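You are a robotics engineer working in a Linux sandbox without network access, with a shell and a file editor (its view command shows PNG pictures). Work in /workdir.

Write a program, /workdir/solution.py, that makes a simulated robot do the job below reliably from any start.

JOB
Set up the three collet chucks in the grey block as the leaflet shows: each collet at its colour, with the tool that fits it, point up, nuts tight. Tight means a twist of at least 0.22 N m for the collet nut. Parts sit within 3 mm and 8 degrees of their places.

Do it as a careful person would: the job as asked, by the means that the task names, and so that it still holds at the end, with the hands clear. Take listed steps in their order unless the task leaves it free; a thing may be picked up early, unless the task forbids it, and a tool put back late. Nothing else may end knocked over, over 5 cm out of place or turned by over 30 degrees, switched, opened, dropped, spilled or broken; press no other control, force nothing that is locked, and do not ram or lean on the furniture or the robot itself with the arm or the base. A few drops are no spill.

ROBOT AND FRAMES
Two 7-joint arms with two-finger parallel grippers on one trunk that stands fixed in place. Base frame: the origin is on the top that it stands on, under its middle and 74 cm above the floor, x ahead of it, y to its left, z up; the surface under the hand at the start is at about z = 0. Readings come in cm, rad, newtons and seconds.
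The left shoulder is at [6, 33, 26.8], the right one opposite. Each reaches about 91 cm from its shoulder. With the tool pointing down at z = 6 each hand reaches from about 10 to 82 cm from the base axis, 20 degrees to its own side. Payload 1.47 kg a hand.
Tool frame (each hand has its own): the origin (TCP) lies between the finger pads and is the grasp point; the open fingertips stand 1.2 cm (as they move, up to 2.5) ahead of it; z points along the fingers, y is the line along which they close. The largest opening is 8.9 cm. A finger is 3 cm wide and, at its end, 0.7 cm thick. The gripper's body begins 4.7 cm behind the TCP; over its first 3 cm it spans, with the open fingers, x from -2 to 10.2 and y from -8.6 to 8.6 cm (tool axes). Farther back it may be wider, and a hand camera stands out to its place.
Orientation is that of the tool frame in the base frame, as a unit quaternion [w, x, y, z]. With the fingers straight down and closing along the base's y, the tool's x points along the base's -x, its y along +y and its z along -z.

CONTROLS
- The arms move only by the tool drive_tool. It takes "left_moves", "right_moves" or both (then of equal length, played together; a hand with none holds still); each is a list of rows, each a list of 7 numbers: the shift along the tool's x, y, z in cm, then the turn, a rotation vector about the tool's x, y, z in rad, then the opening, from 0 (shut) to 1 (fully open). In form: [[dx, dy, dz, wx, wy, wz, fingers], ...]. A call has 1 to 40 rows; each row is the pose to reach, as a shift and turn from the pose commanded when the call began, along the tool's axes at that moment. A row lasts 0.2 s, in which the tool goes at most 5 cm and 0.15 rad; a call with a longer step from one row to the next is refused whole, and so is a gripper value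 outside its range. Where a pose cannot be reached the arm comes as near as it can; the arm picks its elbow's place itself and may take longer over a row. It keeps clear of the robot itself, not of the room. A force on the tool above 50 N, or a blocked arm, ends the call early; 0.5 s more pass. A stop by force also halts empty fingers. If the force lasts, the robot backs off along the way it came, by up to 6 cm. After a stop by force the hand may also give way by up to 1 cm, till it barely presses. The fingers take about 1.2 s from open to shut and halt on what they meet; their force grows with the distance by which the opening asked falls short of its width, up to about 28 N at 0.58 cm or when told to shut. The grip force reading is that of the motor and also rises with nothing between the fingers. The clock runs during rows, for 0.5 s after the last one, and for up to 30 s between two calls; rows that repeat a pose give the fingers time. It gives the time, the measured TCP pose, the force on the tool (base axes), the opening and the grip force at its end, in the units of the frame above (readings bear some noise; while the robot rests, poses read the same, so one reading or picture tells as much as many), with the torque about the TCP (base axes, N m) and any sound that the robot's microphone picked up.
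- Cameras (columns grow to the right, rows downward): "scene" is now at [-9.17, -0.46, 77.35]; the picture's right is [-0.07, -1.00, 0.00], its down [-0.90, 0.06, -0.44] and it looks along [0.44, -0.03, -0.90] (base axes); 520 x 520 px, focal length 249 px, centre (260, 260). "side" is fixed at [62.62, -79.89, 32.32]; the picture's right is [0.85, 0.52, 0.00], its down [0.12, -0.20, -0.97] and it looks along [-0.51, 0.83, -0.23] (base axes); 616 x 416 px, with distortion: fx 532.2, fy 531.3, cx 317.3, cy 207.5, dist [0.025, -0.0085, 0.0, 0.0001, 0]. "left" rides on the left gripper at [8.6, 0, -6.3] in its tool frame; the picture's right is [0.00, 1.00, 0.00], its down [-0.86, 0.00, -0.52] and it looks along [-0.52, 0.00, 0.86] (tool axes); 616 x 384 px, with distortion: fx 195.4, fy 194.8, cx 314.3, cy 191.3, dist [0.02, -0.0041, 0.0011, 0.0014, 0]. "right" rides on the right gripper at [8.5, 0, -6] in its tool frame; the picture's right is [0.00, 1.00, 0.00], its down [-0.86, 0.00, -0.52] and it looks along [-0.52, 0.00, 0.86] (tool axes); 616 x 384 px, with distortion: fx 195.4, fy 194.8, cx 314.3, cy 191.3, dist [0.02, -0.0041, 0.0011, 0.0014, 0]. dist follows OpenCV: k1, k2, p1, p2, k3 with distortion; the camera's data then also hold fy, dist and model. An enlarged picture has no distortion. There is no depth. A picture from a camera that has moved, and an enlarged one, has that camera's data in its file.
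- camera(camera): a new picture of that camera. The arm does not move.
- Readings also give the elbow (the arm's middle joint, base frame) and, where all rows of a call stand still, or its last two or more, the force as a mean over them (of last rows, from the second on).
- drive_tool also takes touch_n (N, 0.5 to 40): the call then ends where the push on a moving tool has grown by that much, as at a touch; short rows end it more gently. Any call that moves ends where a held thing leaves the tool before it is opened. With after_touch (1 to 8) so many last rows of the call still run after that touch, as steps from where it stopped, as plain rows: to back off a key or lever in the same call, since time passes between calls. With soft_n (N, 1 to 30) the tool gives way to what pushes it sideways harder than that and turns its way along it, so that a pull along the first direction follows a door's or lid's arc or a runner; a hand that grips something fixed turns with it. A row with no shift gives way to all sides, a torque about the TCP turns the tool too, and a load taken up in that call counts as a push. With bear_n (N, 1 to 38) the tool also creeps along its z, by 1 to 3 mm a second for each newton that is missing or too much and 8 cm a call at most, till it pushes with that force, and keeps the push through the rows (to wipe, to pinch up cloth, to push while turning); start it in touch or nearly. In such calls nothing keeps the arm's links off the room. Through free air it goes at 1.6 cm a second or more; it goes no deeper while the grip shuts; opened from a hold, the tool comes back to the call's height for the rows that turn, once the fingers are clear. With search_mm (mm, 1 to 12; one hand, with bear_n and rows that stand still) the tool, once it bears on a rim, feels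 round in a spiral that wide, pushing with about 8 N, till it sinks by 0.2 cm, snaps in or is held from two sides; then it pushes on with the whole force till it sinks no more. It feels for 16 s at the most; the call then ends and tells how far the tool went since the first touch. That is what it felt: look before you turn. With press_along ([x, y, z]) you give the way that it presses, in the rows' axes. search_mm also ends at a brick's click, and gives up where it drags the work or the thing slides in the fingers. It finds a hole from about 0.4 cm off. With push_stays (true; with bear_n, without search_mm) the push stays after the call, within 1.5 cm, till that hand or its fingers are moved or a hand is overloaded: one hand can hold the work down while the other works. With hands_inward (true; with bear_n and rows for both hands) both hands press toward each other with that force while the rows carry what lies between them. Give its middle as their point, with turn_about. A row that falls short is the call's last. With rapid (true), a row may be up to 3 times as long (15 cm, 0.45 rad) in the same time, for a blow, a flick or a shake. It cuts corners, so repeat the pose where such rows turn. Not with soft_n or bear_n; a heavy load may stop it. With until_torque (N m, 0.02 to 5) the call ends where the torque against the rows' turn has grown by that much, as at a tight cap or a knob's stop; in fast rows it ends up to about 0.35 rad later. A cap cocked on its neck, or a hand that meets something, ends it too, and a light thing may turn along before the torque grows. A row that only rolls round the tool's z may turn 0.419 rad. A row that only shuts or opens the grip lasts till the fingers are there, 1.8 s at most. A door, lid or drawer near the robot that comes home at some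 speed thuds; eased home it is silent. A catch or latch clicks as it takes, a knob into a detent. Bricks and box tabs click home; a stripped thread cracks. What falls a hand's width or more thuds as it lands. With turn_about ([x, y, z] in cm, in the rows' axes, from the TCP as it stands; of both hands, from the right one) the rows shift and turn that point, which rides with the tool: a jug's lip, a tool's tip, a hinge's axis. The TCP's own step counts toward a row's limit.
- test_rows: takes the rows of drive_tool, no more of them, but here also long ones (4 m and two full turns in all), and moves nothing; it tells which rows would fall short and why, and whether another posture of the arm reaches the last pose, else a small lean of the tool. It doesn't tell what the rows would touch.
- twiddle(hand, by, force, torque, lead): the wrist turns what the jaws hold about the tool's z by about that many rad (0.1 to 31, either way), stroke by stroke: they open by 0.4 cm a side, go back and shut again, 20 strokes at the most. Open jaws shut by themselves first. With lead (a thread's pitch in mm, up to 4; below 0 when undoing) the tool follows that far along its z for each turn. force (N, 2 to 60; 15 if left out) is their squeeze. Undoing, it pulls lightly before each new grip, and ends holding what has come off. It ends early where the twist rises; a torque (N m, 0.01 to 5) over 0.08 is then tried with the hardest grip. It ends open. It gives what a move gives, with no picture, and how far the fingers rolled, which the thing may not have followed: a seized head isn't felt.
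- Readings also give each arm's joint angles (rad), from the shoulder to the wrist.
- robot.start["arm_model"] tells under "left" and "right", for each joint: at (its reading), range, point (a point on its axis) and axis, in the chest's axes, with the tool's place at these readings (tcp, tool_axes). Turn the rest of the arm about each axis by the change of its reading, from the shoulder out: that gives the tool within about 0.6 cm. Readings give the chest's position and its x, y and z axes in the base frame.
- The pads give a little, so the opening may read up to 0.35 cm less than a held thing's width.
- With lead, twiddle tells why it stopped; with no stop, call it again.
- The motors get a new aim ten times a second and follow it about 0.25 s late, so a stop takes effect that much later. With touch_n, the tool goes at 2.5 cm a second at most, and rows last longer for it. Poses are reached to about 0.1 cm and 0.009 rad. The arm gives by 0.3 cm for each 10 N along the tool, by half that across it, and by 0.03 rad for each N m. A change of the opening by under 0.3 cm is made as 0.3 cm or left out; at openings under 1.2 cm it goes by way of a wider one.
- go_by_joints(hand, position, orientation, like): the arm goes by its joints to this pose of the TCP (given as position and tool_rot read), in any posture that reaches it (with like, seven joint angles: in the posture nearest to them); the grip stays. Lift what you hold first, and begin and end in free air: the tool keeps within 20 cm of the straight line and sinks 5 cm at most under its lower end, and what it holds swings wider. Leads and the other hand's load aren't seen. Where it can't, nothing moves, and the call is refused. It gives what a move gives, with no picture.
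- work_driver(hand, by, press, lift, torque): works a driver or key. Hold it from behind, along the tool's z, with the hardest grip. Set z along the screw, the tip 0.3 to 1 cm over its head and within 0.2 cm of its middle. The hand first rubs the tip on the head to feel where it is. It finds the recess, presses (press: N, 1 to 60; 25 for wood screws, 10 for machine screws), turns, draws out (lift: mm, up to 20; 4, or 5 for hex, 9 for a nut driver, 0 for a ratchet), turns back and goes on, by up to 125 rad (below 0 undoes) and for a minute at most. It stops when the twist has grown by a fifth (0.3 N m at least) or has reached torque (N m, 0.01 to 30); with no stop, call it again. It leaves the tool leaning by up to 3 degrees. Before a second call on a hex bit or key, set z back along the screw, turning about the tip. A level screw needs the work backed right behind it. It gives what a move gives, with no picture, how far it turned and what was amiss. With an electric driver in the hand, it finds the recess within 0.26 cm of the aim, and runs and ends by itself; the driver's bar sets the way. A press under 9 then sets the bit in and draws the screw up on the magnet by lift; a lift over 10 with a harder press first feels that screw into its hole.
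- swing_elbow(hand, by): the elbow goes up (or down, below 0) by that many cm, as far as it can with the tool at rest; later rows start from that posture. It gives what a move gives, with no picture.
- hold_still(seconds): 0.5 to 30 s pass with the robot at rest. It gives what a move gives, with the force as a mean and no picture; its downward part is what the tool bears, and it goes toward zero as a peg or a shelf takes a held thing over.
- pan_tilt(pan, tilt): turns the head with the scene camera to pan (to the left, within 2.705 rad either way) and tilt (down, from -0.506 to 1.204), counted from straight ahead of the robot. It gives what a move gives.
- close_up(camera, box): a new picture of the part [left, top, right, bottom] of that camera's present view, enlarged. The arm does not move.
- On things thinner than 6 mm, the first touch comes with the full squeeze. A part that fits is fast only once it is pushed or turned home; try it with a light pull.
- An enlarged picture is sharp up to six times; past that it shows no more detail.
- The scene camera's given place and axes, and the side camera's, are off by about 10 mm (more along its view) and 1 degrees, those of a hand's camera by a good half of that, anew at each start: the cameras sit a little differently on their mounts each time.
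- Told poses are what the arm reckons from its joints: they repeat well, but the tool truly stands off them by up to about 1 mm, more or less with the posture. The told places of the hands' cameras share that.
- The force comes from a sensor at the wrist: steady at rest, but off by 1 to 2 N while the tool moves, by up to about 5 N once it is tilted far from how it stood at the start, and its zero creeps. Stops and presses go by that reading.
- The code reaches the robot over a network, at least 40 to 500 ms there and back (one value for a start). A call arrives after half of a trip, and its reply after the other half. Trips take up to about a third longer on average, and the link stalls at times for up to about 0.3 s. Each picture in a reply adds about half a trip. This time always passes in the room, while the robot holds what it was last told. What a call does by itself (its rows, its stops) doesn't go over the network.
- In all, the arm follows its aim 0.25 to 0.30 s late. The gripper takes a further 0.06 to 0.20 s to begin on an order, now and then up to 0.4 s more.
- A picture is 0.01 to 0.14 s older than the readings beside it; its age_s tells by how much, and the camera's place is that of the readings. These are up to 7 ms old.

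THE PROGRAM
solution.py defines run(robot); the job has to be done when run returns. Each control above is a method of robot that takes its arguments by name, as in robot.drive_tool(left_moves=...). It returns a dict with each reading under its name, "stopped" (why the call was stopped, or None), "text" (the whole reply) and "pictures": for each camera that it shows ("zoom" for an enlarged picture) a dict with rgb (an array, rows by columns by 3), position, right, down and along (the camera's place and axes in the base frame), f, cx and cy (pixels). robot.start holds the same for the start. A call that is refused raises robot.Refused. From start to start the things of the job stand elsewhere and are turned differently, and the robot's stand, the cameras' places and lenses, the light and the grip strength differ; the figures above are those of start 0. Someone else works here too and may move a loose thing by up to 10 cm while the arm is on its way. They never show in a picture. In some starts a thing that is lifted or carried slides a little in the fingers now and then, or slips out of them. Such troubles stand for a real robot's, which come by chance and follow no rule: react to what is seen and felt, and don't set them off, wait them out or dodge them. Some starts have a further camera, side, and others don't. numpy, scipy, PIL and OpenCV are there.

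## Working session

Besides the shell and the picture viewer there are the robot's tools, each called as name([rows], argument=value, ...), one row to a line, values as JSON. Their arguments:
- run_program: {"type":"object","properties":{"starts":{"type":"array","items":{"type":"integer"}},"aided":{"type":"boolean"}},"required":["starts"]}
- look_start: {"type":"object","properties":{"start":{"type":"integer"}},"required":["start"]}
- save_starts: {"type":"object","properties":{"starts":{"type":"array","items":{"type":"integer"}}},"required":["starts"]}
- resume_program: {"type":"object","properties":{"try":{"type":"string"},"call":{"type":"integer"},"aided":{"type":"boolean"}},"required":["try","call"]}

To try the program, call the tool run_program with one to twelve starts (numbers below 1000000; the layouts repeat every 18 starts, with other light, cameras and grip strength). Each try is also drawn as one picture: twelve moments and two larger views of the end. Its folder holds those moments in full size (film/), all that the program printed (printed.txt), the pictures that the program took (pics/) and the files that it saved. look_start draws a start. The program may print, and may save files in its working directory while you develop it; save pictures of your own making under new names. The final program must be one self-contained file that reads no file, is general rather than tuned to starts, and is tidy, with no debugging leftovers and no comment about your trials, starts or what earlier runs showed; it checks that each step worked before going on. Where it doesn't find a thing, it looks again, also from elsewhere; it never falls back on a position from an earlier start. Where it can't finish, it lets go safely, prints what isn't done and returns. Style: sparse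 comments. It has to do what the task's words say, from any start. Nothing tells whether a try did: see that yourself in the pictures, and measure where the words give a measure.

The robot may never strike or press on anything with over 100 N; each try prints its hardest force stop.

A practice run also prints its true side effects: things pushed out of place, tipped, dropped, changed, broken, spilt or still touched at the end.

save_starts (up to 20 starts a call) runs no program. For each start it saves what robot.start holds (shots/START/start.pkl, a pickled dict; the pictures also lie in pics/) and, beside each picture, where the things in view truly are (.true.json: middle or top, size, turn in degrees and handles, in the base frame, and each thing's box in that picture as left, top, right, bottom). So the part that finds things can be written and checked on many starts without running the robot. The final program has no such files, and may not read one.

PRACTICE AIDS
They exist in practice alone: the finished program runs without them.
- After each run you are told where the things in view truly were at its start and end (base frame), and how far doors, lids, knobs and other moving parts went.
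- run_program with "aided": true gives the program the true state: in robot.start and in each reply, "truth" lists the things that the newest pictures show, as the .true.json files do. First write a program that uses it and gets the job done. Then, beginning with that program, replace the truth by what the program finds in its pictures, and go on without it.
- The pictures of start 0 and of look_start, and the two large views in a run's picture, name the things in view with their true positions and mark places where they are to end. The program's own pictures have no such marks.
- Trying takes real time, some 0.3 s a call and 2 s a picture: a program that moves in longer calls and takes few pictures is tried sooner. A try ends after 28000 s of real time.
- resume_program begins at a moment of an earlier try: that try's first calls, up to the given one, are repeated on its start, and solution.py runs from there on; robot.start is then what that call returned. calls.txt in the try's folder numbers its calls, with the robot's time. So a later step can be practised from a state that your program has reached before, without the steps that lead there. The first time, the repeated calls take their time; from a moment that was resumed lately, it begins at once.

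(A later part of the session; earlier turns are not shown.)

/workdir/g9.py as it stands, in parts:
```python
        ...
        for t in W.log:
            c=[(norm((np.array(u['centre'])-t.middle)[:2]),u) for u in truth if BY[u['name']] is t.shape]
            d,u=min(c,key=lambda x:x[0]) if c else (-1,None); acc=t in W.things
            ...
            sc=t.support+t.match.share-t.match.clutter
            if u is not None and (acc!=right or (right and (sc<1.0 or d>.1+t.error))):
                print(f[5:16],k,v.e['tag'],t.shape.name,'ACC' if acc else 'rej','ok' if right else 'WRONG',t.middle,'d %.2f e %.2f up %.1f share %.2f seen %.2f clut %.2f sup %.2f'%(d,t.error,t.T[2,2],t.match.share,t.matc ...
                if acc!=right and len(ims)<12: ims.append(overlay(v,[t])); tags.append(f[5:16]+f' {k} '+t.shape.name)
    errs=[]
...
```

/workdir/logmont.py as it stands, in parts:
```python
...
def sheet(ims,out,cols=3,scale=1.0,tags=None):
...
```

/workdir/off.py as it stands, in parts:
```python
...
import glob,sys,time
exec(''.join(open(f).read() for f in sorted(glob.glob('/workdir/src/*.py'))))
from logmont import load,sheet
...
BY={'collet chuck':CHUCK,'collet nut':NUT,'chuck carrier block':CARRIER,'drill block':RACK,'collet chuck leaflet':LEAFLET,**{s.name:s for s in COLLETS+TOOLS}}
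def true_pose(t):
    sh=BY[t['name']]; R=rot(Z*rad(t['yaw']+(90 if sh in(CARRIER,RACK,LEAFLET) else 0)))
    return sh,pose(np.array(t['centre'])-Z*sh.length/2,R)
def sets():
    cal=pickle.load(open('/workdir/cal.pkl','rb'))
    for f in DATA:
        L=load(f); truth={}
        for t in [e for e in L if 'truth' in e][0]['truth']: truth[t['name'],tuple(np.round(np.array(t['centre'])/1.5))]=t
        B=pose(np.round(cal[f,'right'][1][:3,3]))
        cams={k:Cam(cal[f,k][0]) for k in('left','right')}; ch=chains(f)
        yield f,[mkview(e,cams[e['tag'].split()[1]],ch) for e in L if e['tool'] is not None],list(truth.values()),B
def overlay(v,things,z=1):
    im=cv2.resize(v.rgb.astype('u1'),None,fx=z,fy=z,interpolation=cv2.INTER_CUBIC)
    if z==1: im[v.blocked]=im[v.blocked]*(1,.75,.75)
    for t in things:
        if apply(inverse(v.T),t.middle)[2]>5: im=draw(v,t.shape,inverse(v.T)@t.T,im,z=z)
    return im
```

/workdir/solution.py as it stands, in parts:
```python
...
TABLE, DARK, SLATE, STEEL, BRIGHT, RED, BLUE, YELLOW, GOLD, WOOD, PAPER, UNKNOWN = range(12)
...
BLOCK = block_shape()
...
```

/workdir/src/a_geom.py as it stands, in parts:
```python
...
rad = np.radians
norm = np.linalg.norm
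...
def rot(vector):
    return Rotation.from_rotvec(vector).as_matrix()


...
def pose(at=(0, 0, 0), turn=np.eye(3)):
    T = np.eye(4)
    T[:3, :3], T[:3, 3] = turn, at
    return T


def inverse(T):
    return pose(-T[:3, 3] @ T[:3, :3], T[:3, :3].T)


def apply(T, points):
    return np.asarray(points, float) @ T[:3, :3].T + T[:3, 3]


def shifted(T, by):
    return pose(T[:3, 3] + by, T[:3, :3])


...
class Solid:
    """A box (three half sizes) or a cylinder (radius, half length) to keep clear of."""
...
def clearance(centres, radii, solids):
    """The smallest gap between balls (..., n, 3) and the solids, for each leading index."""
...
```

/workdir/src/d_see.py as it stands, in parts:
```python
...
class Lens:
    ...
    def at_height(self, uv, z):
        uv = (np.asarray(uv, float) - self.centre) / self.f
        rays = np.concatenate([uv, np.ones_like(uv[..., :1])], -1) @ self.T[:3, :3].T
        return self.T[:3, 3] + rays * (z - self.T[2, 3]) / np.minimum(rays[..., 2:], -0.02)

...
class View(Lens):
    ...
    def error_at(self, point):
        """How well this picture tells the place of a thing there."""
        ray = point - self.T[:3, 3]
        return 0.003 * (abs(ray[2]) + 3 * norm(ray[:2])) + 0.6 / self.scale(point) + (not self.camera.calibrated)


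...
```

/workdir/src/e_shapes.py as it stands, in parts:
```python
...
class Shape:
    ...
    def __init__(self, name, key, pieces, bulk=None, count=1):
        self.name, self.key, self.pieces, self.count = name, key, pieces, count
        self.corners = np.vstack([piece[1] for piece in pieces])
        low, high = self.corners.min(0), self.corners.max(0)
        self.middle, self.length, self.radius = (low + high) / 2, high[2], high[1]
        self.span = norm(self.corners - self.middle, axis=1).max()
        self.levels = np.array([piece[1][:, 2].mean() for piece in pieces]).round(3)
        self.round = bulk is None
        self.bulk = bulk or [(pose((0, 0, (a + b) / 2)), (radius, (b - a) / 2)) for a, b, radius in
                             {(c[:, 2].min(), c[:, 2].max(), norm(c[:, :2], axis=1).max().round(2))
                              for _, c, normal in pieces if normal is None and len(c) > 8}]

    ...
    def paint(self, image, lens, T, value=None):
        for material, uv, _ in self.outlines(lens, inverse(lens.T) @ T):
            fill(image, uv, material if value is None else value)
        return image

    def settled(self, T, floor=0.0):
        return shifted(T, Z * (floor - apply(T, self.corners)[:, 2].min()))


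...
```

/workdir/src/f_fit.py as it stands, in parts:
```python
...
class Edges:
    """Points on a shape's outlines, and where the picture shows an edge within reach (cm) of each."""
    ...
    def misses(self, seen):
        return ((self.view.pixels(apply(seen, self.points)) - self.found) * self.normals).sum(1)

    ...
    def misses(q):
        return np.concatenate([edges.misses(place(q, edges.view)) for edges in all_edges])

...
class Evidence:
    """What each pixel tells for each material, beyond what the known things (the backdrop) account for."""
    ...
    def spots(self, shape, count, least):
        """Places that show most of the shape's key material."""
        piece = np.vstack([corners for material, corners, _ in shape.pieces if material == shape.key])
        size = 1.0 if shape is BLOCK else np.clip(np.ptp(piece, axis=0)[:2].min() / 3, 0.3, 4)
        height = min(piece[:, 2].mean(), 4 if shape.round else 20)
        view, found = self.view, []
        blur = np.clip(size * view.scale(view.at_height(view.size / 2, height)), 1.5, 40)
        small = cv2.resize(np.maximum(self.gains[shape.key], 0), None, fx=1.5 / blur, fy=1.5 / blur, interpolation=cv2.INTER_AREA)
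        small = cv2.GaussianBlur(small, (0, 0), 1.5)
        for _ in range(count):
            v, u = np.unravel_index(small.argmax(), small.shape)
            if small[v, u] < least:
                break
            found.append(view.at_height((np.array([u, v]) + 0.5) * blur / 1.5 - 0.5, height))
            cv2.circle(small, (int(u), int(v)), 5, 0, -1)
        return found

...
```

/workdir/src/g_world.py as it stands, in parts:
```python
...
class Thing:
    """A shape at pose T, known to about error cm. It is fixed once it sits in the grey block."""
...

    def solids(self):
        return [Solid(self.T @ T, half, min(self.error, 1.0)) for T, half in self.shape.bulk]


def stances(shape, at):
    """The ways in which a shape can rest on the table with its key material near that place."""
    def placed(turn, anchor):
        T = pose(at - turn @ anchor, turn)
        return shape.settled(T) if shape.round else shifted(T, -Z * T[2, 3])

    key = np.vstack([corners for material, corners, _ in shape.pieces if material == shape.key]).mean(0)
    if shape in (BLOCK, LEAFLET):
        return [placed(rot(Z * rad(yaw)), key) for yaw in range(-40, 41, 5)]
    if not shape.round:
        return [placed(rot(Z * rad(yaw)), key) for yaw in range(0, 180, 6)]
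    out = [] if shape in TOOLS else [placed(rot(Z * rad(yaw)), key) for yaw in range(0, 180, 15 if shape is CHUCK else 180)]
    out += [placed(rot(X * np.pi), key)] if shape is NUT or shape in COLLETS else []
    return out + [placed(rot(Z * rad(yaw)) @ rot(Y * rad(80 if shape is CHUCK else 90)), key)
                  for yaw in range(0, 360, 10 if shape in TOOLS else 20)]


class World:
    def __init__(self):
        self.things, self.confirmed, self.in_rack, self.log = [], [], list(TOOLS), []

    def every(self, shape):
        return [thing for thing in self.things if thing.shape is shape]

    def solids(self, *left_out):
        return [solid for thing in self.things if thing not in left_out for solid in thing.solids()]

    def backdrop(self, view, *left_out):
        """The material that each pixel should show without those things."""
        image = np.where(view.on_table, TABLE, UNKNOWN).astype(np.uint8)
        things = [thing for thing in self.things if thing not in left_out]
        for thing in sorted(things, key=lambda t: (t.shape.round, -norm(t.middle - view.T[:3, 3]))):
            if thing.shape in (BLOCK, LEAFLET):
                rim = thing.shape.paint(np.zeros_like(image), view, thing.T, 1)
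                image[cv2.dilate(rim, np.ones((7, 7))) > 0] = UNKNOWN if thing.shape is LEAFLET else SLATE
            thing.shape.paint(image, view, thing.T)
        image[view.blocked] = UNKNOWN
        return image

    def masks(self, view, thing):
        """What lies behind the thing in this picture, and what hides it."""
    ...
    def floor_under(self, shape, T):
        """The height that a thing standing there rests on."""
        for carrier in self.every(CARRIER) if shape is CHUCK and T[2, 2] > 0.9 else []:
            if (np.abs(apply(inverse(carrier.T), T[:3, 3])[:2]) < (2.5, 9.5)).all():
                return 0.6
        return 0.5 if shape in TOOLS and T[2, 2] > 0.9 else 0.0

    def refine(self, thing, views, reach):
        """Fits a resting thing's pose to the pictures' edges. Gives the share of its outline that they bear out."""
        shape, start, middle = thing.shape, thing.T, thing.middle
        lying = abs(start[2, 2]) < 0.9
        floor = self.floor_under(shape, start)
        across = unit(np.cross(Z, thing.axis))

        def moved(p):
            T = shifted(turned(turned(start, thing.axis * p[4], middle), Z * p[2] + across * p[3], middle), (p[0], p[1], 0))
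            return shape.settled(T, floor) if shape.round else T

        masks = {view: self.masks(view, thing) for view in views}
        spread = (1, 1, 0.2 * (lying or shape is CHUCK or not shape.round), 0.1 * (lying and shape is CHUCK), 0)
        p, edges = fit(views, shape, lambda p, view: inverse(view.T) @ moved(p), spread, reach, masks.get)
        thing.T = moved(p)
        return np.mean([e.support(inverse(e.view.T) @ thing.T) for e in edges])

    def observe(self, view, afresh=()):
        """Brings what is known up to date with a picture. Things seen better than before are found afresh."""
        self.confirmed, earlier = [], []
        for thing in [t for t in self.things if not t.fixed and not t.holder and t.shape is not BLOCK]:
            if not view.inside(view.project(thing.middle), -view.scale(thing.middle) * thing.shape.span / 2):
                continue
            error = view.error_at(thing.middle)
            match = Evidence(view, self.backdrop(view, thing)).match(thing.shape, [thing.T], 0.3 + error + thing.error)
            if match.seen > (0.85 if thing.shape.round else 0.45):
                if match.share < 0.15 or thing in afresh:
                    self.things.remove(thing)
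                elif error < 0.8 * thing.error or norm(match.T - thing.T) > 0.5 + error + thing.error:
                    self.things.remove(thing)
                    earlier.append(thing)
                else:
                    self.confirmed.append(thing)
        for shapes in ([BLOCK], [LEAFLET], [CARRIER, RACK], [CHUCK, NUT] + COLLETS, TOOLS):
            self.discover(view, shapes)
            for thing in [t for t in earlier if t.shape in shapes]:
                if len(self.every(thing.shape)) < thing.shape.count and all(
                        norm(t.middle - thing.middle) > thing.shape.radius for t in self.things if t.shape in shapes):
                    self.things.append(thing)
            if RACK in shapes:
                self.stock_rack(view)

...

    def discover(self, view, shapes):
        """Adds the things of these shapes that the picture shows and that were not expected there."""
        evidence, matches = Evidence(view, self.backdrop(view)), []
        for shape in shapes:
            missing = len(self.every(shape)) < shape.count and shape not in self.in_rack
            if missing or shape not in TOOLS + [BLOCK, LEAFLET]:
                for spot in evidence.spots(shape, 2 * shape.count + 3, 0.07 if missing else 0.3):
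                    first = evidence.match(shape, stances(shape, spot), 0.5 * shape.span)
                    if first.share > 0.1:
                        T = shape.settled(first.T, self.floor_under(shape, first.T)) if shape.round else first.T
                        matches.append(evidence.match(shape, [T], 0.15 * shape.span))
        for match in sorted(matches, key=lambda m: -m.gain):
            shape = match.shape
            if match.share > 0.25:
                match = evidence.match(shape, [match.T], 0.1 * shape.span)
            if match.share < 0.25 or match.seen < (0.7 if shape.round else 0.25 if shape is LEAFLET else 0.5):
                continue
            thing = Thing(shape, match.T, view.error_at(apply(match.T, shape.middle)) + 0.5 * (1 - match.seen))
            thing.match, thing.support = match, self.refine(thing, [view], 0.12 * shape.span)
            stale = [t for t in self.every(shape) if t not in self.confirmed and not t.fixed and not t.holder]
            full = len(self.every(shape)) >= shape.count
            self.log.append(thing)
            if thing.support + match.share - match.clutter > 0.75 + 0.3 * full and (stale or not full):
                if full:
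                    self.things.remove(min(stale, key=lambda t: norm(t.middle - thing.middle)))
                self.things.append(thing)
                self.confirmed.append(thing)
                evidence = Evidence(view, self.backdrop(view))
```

```bash
cd /workdir && cat > ed.py <<'EOF'
def sub(f,a,b,n=1):
    f=f if '/' in f or f.endswith('.py') else [x for x in __import__('glob').glob('/workdir/src/*.py') if x.split('/')[-1].startswith(f)][0]
    s=open(f).read(); assert s.count(a)>=1,(f,a); assert n==0 or s.count(a)==n,(f,a,s.count(a)); open(f,'w').write(s.replace(a,b))
def cut(f,a,b,new):
    f=f if '/' in f or f.endswith('.py') else [x for x in __import__('glob').glob('/workdir/src/*.py') if x.split('/')[-1].startswith(f)][0]
    s=open(f).read(); i=s.index(a); j=s.index(b,i+1) if b else len(s); open(f,'w').write(s[:i]+new+s[j:])
EOF
python3 - <<'EOF'
from ed import *
cut('g_','def stances','class World','''def stances(shape, at):
    """Groups of poses in which a shape can rest on the table with its key material at that place, and their odds."""
    def placed(turn):
        T = pose(at - turn @ shape.anchor, turn)
        return shape.settled(T) if shape.round else shifted(T, -Z * T[2, 3])

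    if not shape.round:
        yaws = range(0, 180, 6) if shape.key == WOOD else range(-40, 41, 5)
        return [(1, [placed(rot(Z * rad(yaw))) for yaw in yaws])]
    lean = rot(Y * rad(80 if shape is CHUCK else 90))
    groups = [(0.95 if shape is CHUCK else 0.8, [placed(rot(Z * rad(yaw)) @ lean) for yaw in range(0, 360, 15)])]
    if shape not in TOOLS:
        groups.append((1, [placed(rot(Z * rad(yaw))) for yaw in range(0, 180, 15 if shape is CHUCK else 180)]))
    return groups + ([(0.8, [placed(rot(X * np.pi))])] if shape is NUT or shape in COLLETS else [])


''')
cut('g_','    def discover',None,'''    def discover(self, view, shapes):
        """Adds the things of these shapes (with one key material) that the picture shows and that were not expected."""
        missing = [s for s in shapes if len(self.every(s)) < s.count and s not in self.in_rack]
        shapes = [s for s in shapes if s in missing or s not in TOOLS + [BLOCK, LEAFLET]]
        if not shapes:
            return
        evidence = Evidence(view, self.backdrop(view))
        for spot in evidence.spots(shapes[0], 4 + 3 * len(shapes), 0.07 if missing else 0.3):
            thing = self.explain(view, evidence, shapes, spot)
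            if thing:
                known = self.every(thing.shape)
                if len(known) >= thing.shape.count:
                    stale = [t for t in known if t not in self.confirmed and not t.fixed and not t.holder]
                    if not stale or thing.support < 0.7:
                        continue
                    self.things.remove(min(stale, key=lambda t: norm(t.middle - thing.middle)))
                self.things.append(thing)
                self.confirmed.append(thing)
                evidence = Evidence(view, self.backdrop(view))

    def explain(self, view, evidence, shapes, spot):
        """The thing that best accounts for what the picture shows at that spot, if any does."""
        matches = []
        for shape in shapes:
            for odds, poses in stances(shape, spot):
                match = evidence.match(shape, poses, 0.5 * shape.span)
                if match.share > 0.1:
                    T = shape.settled(match.T, self.floor_under(shape, match.T)) if shape.round else match.T
                    match = evidence.match(shape, [T], 0.15 * shape.span)
                    if match.share > 0.25 and match.seen > (0.7 if shape.round else 0.25 if shape is LEAFLET else 0.5):
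                        matches.append((odds, match))
        best, top = None, max([odds * match.gain for odds, match in matches], default=0)
        for odds, match in matches:
            if odds * match.gain < 0.65 * top:
                continue
            shape = match.shape
            thing = Thing(shape, match.T, view.error_at(apply(match.T, shape.middle)) + 0.5 * (1 - match.seen))
            thing.support = self.refine(thing, [view], 0.12 * shape.span)
            thing.merit = odds * match.gain * thing.support
            thing.match = match; self.log.append(thing)
            inside = apply(thing.T, shape.middle + np.outer((-0.3, 0, 0.3), Z * shape.length))
            others = [t for t in self.confirmed + self.every(BLOCK) + self.every(LEAFLET)
                      if not (t.shape is CARRIER and shape is CHUCK and thing.upright)]
            if (thing.support > 0.45 and thing.support + min(match.share, 0.8) - match.clutter > 0.8
                    and clearance(inside, 0, [s for t in others for s in t.solids(0)]) > 0
                    and (best is None or thing.merit > best.merit)):
                best = thing
        return best
''')
sub('g_','''    def solids(self):
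        return [Solid(self.T @ T, half, min(self.error, 1.0))''','''    def solids(self, doubt=1.0):
        return [Solid(self.T @ T, half, min(self.error, doubt))''')
sub('g_','([BLOCK], [LEAFLET], [CARRIER, RACK], [CHUCK, NUT] + COLLETS, TOOLS)','([BLOCK], [LEAFLET], [CARRIER, RACK], [NUT, CHUCK, TOOLS[2]], *([s] for s in COLLETS + TOOLS[:2]))')
sub('g_','''        spread = (1, 1, 0.2 * (lying or shape is CHUCK or not shape.round), 0.1 * (lying and shape is CHUCK), 0)''','''        spread = (1, 1, 0.2 * (lying or shape is CHUCK or not shape.round), *[0.15 * (lying and shape is CHUCK)] * 2)''')
sub('g_','''        lying = abs(start[2, 2]) < 0.9
''','''        lying = abs(start[2, 2]) < 0.9
''')
sub('e_','''        self.round = bulk is None
''','''        self.keyed = np.vstack([corners for material, corners, _ in pieces if material == key])
        self.anchor, self.round = self.keyed.mean(0), bulk is None
''')
sub('f_','''        piece = np.vstack([corners for material, corners, _ in shape.pieces if material == shape.key])
        size = 1.0 if shape is BLOCK else np.clip(np.ptp(piece, axis=0)[:2].min() / 3, 0.3, 4)
        height = min(piece[:, 2].mean(), 4 if shape.round else 20)
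''','''        size = 0.6 if shape is BLOCK else np.clip(np.ptp(shape.keyed, axis=0)[:2].min() / 3, 0.3, 4)
        height = min(shape.anchor[2], 2.5 if shape.round else 20)
''')
sub('f_',"found.append(view.at_height((np.array([u, v]) + 0.5) * blur / 1.5 - 0.5, height))","found.append((np.array([u, v]) + 0.5) * blur / 1.5 - 0.5)")
sub('f_','"""Places that show most','"""Pixels that show most')
sub('g_','def stances(shape, at):','def stances(shape, view, spot):')
sub('g_','with its key material at that place, and','with its key material at that pixel, and')
sub('g_','''        T = pose(at - turn @ shape.anchor, turn)
        return shape.settled(T) if shape.round else shifted(T, -Z * T[2, 3])
''','''        T = shape.settled(pose(turn=turn)) if shape.round else pose(turn=turn)
        anchor = apply(T, shape.anchor)
        return shifted(T, view.at_height(spot, anchor[2]) - anchor)
''')
sub('g_','stances(shape, spot)','stances(shape, view, spot)')
sub('g9.py',"c=[(norm((np.array(u['centre'])-t.middle)[:2]),u)","c=[(norm((np.array(u['centre'])-(t.T[:3,3] if t.shape is LEAFLET else t.middle))[:2]),u)")
sub('g9.py',"if u is not None and (acc!=right or (right and (sc<1.0 or d>.1+t.error))):","dup=right and not acc and any(x.shape is t.shape and norm(x.middle-t.middle)<1 for x in W.confirmed)\n            if u is not None and not dup and (acc!=right or (right and (sc<1.0 or t.support<.6 or d>.1+t.error and '22' not in f))):")
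sub('g9.py',"if acc!=right and len(ims)<12","if len(ims)<12 and (acc!=right or t.support<.6)")
EOF
python3 g9.py 2>&1 | cut -c1-190 | head -120
```

```text
008_start0/ 0 survey right red collet ACC ok [ 25.914 -27.052   1.7  ] d 0.13 e 0.23 up 1.0 share 0.56 seen 1.00 clut 0.55 sup 0.85
leaflet [53.767  1.286] -16.1 [53.6, 1.2, 13.3] -16.0
== 008_start0/ 15.9 16 [('black tap', 0.19)]
009_start19 2 survey left blue collet ACC WRONG [58.456 22.26   1.7  ] d 67.95 e 0.45 up -1.0 share 0.89 seen 1.00 clut -0.00 sup 0.48
009_start19 19 look left chuck carrier ACC WRONG [30.468 28.587  2.825] d 5.41 e 0.27 up 1.0 share 0.66 seen 0.77 clut 0.12 sup 0.53
009_start19 19 look left chuck carrier rej ok [30.477 34.026  2.825] d 0.03 e 0.14 up 1.0 share 0.55 seen 0.95 clut 0.02 sup 1.00
009_start19 19 look left chuck carrier rej ok [30.477 34.026  2.825] d 0.03 e 0.14 up 1.0 share 0.54 seen 0.95 clut 0.03 sup 1.00
009_start19 19 look left chuck carrier rej ok [30.477 34.026  2.825] d 0.03 e 0.14 up 1.0 share 0.54 seen 0.96 clut 0.02 sup 1.00
009_start19 19 look left chuck carrier rej ok [30.477 34.026  2.825] d 0.03 e 0.14 up 1.0 share 0.54 seen 0.96 clut 0.02 sup 1.00
leaflet [61.059 17.813] -6.5 [61.0, 17.9, 13.3] -6.0
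== 009_start19 21.1 16 [('gold drill', 0.15), ('blue collet', 67.95), ('black tap', 0.18), ('chuck carrier block', 5.41), ('drill block', 0.15)]
009_start20 9 look right drill block ACC ok [ 39.654 -38.006   1.625] d 0.65 e 0.32 up 1.0 share 1.01 seen 0.67 clut 0.02 sup 0.88
009_start20 12 look right drill block ACC ok [ 40.297 -37.908   1.625] d 0.01 e 0.21 up 1.0 share 0.95 seen 1.00 clut 0.07 sup 0.53
== 009_start20 15.0 15 [('collet chuck leaflet', None)]
009_start21 0 survey right blue collet ACC WRONG [ 54.207 -36.009   1.7  ] d 57.22 e 0.45 up -1.0 share 1.07 seen 1.00 clut -0.00 sup 0.45
009_start21 1 survey right blue collet rej ok [  2.542 -60.459   1.7  ] d 0.21 e 0.44 up 1.0 share 0.56 seen 1.00 clut 0.13 sup 1.00
009_start21 4 cal right yellow collet rej ok [ 17.346 -41.022   1.7  ] d 0.26 e 0.24 up 1.0 share 0.45 seen 1.00 clut 0.06 sup 0.39
leaflet [ 57.758 -37.522] 4.1 [57.5, -37.7, 13.3] 4.0
== 009_start21 17.5 16 [('gold drill', 0.18), ('blue collet', 57.22), ('silver reamer', 0.18), ('black tap', 0.16)]
009_start22 0 survey right yellow collet ACC ok [ 34.773 -41.6     1.7  ] d 0.03 e 0.35 up 1.0 share 0.40 seen 1.00 clut 0.26 sup 0.80
009_start22 3 cal right chuck ACC ok [25.636 -4.924  2.203] d 0.76 e 0.38 up 0.1 share 0.70 seen 1.00 clut 0.06 sup 0.45
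009_start22 17 look left chuck ACC ok [26.861 -4.352  2.231] d 0.72 e 0.09 up 0.2 share 0.75 seen 1.00 clut 0.07 sup 0.52
leaflet [ 57.856 -24.108] -2.5 [57.6, -23.9, 13.3] -2.0
== 009_start22 20.9 16 [('collet chuck', 0.41), ('collet chuck', 0.43), ('collet chuck', 0.72), ('black tap', 0.15), ('chuck carrier block', 0.36)]
009_start23 0 survey right drill block ACC ok [43.401 -7.618  1.625] d 0.59 e 0.44 up 1.0 share 0.84 seen 1.00 clut 0.15 sup 0.88
009_start23 8 look right yellow collet ACC ok [ 27.851 -18.229   1.7  ] d 0.06 e 0.09 up 1.0 share 0.81 seen 1.00 clut 0.01 sup 0.58
leaflet [59.844  9.827] -0.6 [59.7, 9.9, 13.3] 0.0
== 009_start23 20.0 16 [('silver reamer', 0.19)]
009_start24 0 survey right red collet ACC ok [ 17.266 -40.291   1.7  ] d 0.46 e 0.34 up 1.0 share 0.75 seen 1.00 clut 0.22 sup 0.94
009_start24 0 survey right blue collet ACC ok [ 17.047 -49.846   1.7  ] d 0.57 e 0.41 up 1.0 share 0.66 seen 1.00 clut 0.14 sup 0.95
leaflet [ 55.845 -12.695] -7.5 [55.5, -12.3, 13.3] -7.0
== 009_start24 16.0 16 [('gold drill', 4.72), ('silver reamer', 4.92), ('yellow collet', 0.39)]
009_start25 0 survey right yellow collet ACC ok [ 18.28  -33.337   1.7  ] d 0.07 e 0.30 up 1.0 share 0.41 seen 1.00 clut 0.17 sup 0.75
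leaflet [58.35  -7.684] -1.6 [58.0, -7.7, 13.3] -2.0
== 009_start25 15.2 16 []
009_start26 0 survey right drill block ACC WRONG [25.809  8.847  1.625] d 41.41 e 0.63 up 1.0 share 0.62 seen 0.82 clut 0.28 sup 0.59
009_start26 0 survey right drill block rej ok [ 44.544 -28.133   1.625] d 0.05 e 0.37 up 1.0 share 0.84 seen 1.00 clut 0.22 sup 0.94
009_start26 0 survey right chuck rej ok [24.801  5.6    4.8  ] d 0.51 e 0.55 up 1.0 share 0.34 seen 0.89 clut 0.17 sup 0.69
009_start26 0 survey right chuck rej ok [24.801  5.599  4.8  ] d 0.51 e 0.55 up 1.0 share 0.35 seen 0.90 clut 0.18 sup 0.69
009_start26 17 look left chuck carrier ACC WRONG [20.295 22.018  2.825] d 11.38 e 0.43 up 1.0 share 0.62 seen 0.57 clut 0.16 sup 0.48
== 009_start26 19.2 15 [('gold drill', 4.84), ('silver reamer', 4.77), ('collet chuck leaflet', None)]
009_start27 1 survey right chuck ACC WRONG [ 58.549 -29.854   2.166] d 37.26 e 0.65 up 0.2 share 0.82 seen 0.78 clut 0.22 sup 0.50
== 009_start27 17.9 15 [('collet chuck leaflet', None)]
```

```bash
cd /workdir && python3 - <<'EOF'
from ed import *
sub('g_','''            if thing.shape in (BLOCK, LEAFLET):
                rim = thing.shape.paint(np.zeros_like(image), view, thing.T, 1)
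                image[cv2.dilate(rim, np.ones((7, 7))) > 0] = UNKNOWN if thing.shape is LEAFLET else SLATE
            thing.shape.paint(image, view, thing.T)
''','''            if thing.shape in (BLOCK, LEAFLET):
                rim = thing.shape.paint(np.zeros_like(image), view, thing.T, 1)
                image[cv2.dilate(rim, np.ones((7, 7))) > 0] = UNKNOWN if thing.shape is LEAFLET else SLATE
            if thing.shape is not LEAFLET:
                thing.shape.paint(image, view, thing.T)
''')
sub('g_',"match = evidence.match(shape, poses, 0.5 * shape.span)","match = evidence.match(shape, poses, 0.3 * shape.span + 0.4 * np.ptp(shape.keyed, axis=0).max())")
sub('g_',"match.seen > (0.7 if shape.round else 0.25 if shape is LEAFLET else 0.5)","match.seen > (0.25 if shape is LEAFLET else 0.75)")
sub('g_',"thing.support > 0.45 and","thing.support > (0.45 if shape.round else 0.7) and")
sub('g_',"if match.seen > (0.85 if thing.shape.round else 0.45):","if match.seen > (0.45 if thing.shape is LEAFLET else 0.85):")
EOF
cat > g10.py <<'EOF'
exec(open('off.py').read())
from collections import defaultdict
names='TABLE HOLE DARK SLATE STEEL BRIGHT RED BLUE YELLOW GOLD WOOD PAPER UNK'.split()
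G=defaultdict(list); ims=[]
for f,V,truth,B in sets():
    W=World(); W.things=[Thing(BLOCK,B)]+[Thing(*true_pose(t)) for t in truth if t['tilt']<5]
    for v in V:
        ths=[]
        if 'thing' in v.e:
            t=v.e['thing']
            if t['tilt']>5:
                W2=World(); W2.things=[x for x in W.things if x.shape is not CHUCK]; W2.discover(v,[NUT,CHUCK]); ths=[x for x in W2.every(CHUCK) if norm(x.middle-t['centre'])<2]
                for x in ths: print(f,t['centre'],t['tilt'],x.middle,np.degrees(np.arccos(x.axis[2])).round(1),x.support); ims.append(overlay(v,[x],2)[130:640,300:930])
            else: ths=[x for x in W.things if norm((x.middle-t['centre'])[:2])<.3 and x.shape is BY[t['name']]]; [W.refine(x,[v],.4) for x in ths]
        elif 'cal' in v.e['tag']: ths=[Thing(BLOCK,B)]; W.refine(ths[0],[v],.3)
        for x in ths:
            seen=inverse(v.T)@x.T; e=Edges(v,x.shape,seen,.15,*(W.masks(v,x) if x in W.things else (None,v.blocked))); r=-e.misses(seen)/e.scale; on=(abs(r*e.scale)<.8+.03*e.scale)*np.minimum(1,2*e.weights)
            for i,o,rr,w,n,p in zip(e.inner,e.outer,r,e.weights,on,e.points):
                G[x.shape.name+('' if x.upright else ' lying'),names[i],names[o],round(p[2]*2)/2 if x.upright else 0].append((rr,w,n))
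for k in sorted(G):
    a=np.array(G[k])
    if len(a)>150: print(k,len(a),'bias %.3f sd %.3f w %.2f on %.2f'%(np.median(a[a[:,1]>.3,0]) if (a[:,1]>.3).any() else 9,1.48*np.median(abs(a[:,0]-np.median(a[:,0]))),a[:,1].mean(),a[:,2].mean()))
sheet(ims,'v/a.png',3,.9)
EOF
python3 g10.py
```

```text
runs/008_start0/log.pkl [20.7, 10.9, 2.2] 79 [20.767 11.018  2.112] 78.2 0.6698272502978104
runs/009_start22/log.pkl [28.6, 5.1, 2.2] 74 [28.848  5.452  2.153] 75.3 0.7435147606599747
runs/009_start22/log.pkl [26.4, -4.9, 2.2] 74 [26.598 -4.622  2.167] 75.0 0.47453338212415114
runs/009_start24/log.pkl [14.9, 21.7, 2.1] 75 [14.872 21.803  2.12 ] 75.0 0.7239041042492365
runs/009_start25/log.pkl [18.7, 8.4, 2.2] 74 [18.606  8.39   2.187] 73.9 0.6831459239631551
('blue collet', 'BLUE', 'STEEL', 3.5) 664 bias 0.004 sd 0.004 w 1.00 on 1.00
('blue collet', 'HOLE', 'STEEL', 3.5) 391 bias 0.088 sd 0.006 w 1.00 on 0.09
('blue collet', 'STEEL', 'BLUE', 3.5) 505 bias -0.012 sd 0.005 w 1.00 on 1.00
('blue collet', 'STEEL', 'TABLE', 3.5) 748 bias -0.061 sd 0.006 w 1.00 on 0.19
('chuck', 'DARK', 'TABLE', 5.0) 262 bias 0.004 sd 0.008 w 0.99 on 1.00
('chuck', 'DARK', 'TABLE', 6.5) 2394 bias -0.002 sd 0.009 w 0.99 on 0.99
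('chuck', 'DARK', 'WOOD', 6.5) 304 bias -0.006 sd 0.005 w 0.99 on 0.99
('chuck', 'STEEL', 'DARK', 8.5) 272 bias 0.011 sd 0.009 w 1.00 on 1.00
('chuck', 'STEEL', 'DARK', 9.5) 1383 bias -0.085 sd 0.058 w 1.00 on 0.19
('chuck', 'STEEL', 'TABLE', 9.5) 319 bias -0.105 sd 0.031 w 1.00 on 0.24
('chuck carrier', 'HOLE', 'WOOD', 5.5) 1735 bias -0.001 sd 0.029 w 1.00 on 0.97
('chuck carrier', 'WOOD', 'TABLE', 5.5) 2516 bias -0.015 sd 0.009 w 1.00 on 0.96
('chuck lying', 'DARK', 'TABLE', 0) 329 bias -0.027 sd 0.033 w 0.90 on 0.76
('chuck lying', 'STEEL', 'DARK', 0) 165 bias -0.009 sd 0.035 w 0.95 on 0.64
('chuck lying', 'STEEL', 'TABLE', 0) 825 bias -0.027 sd 0.046 w 0.74 on 0.61
('drill block', 'WOOD', 'TABLE', 0.0) 619 bias -0.003 sd 0.006 w 0.92 on 0.86
('drill block', 'WOOD', 'TABLE', 3.0) 755 bias -0.077 sd 0.078 w 0.97 on 0.47
('grey block', 'BLUE', 'SLATE', 5.5) 3212 bias -0.020 sd 0.015 w 1.00 on 1.00
('grey block', 'BRIGHT', 'SLATE', 6.0) 8293 bias -0.019 sd 0.025 w 1.00 on 0.98
('grey block', 'RED', 'SLATE', 5.5) 3281 bias -0.023 sd 0.010 w 1.00 on 1.00
('grey block', 'SLATE', 'TABLE', 0.0) 438 bias 0.093 sd 0.010 w 0.05 on 0.02
('grey block', 'SLATE', 'TABLE', 5.5) 14469 bias -0.013 sd 0.051 w 0.91 on 0.89
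('grey block', 'YELLOW', 'SLATE', 5.5) 3272 bias -0.022 sd 0.013 w 1.00 on 1.00
('nut', 'DARK', 'TABLE', 2.0) 4044 bias -0.021 sd 0.009 w 1.00 on 1.00
('nut', 'HOLE', 'DARK', 2.0) 1607 bias 0.008 sd 0.005 w 1.00 on 1.00
('red collet', 'HOLE', 'STEEL', 3.5) 315 bias 0.086 sd 0.008 w 1.00 on 0.20
('red collet', 'RED', 'STEEL', 3.5) 642 bias 0.008 sd 0.006 w 1.00 on 1.00
('red collet', 'STEEL', 'RED', 3.5) 473 bias -0.015 sd 0.005 w 0.98 on 0.99
('red collet', 'STEEL', 'TABLE', 3.5) 674 bias -0.064 sd 0.006 w 1.00 on 0.10
('yellow collet', 'HOLE', 'STEEL', 3.5) 471 bias 0.094 sd 0.009 w 1.00 on 0.07
('yellow collet', 'STEEL', 'TABLE', 3.5) 736 bias -0.068 sd 0.008 w 1.00 on 0.11
('yellow collet', 'STEEL', 'YELLOW', 3.5) 584 bias -0.027 sd 0.010 w 1.00 on 0.95
('yellow collet', 'YELLOW', 'STEEL', 3.5) 668 bias 0.018 sd 0.011 w 1.00 on 1.00
```

View /workdir/v/a.png

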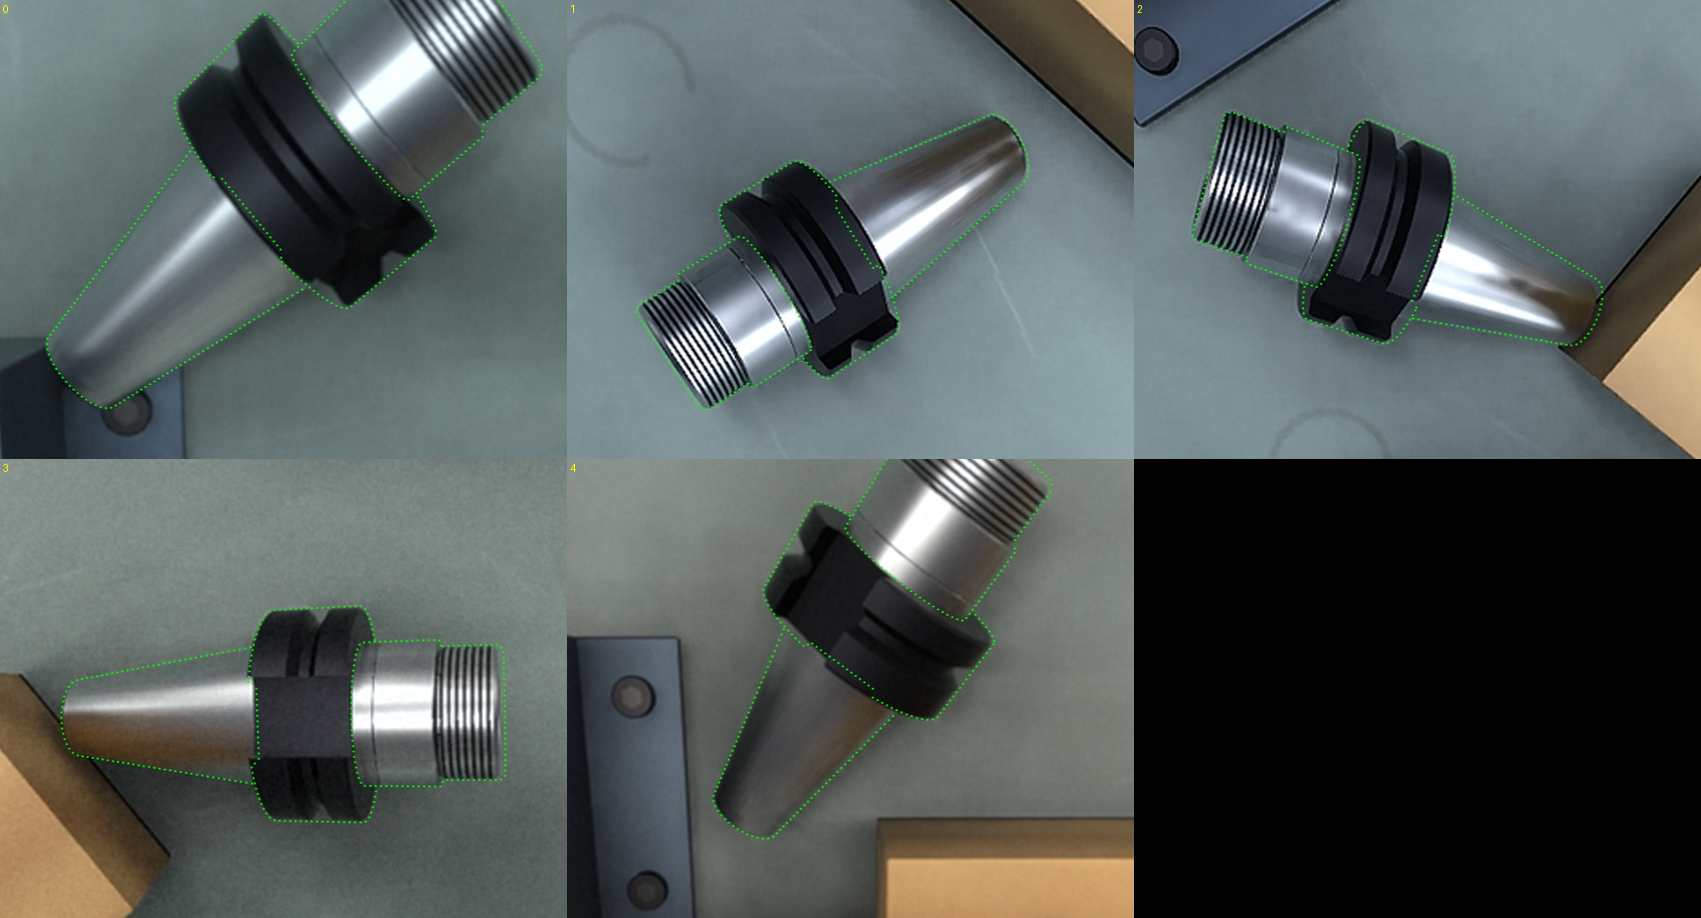

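```bash
cd /workdir; ls; wc -l src/*.py
```

```text
__pycache__
build.sh
cal.pkl
col.pkl
dev.py
ed.py
g1.py
g10.py
g2.py
g3.py
g4.py
g5.py
g6.py
g7.py
g8.py
g9.py
logmont.py
lst.py
mont.py
off.py
pics
runs
shots
solution.py
src
start0
t1.py
t2.py
v
x_base.py
  134 src/a_geom.py
  102 src/b_kin.py
  319 src/c_hand.py
  140 src/d_see.py
  115 src/e_shapes.py
  179 src/f_fit.py
  178 src/g_world.py
 1167 total
```

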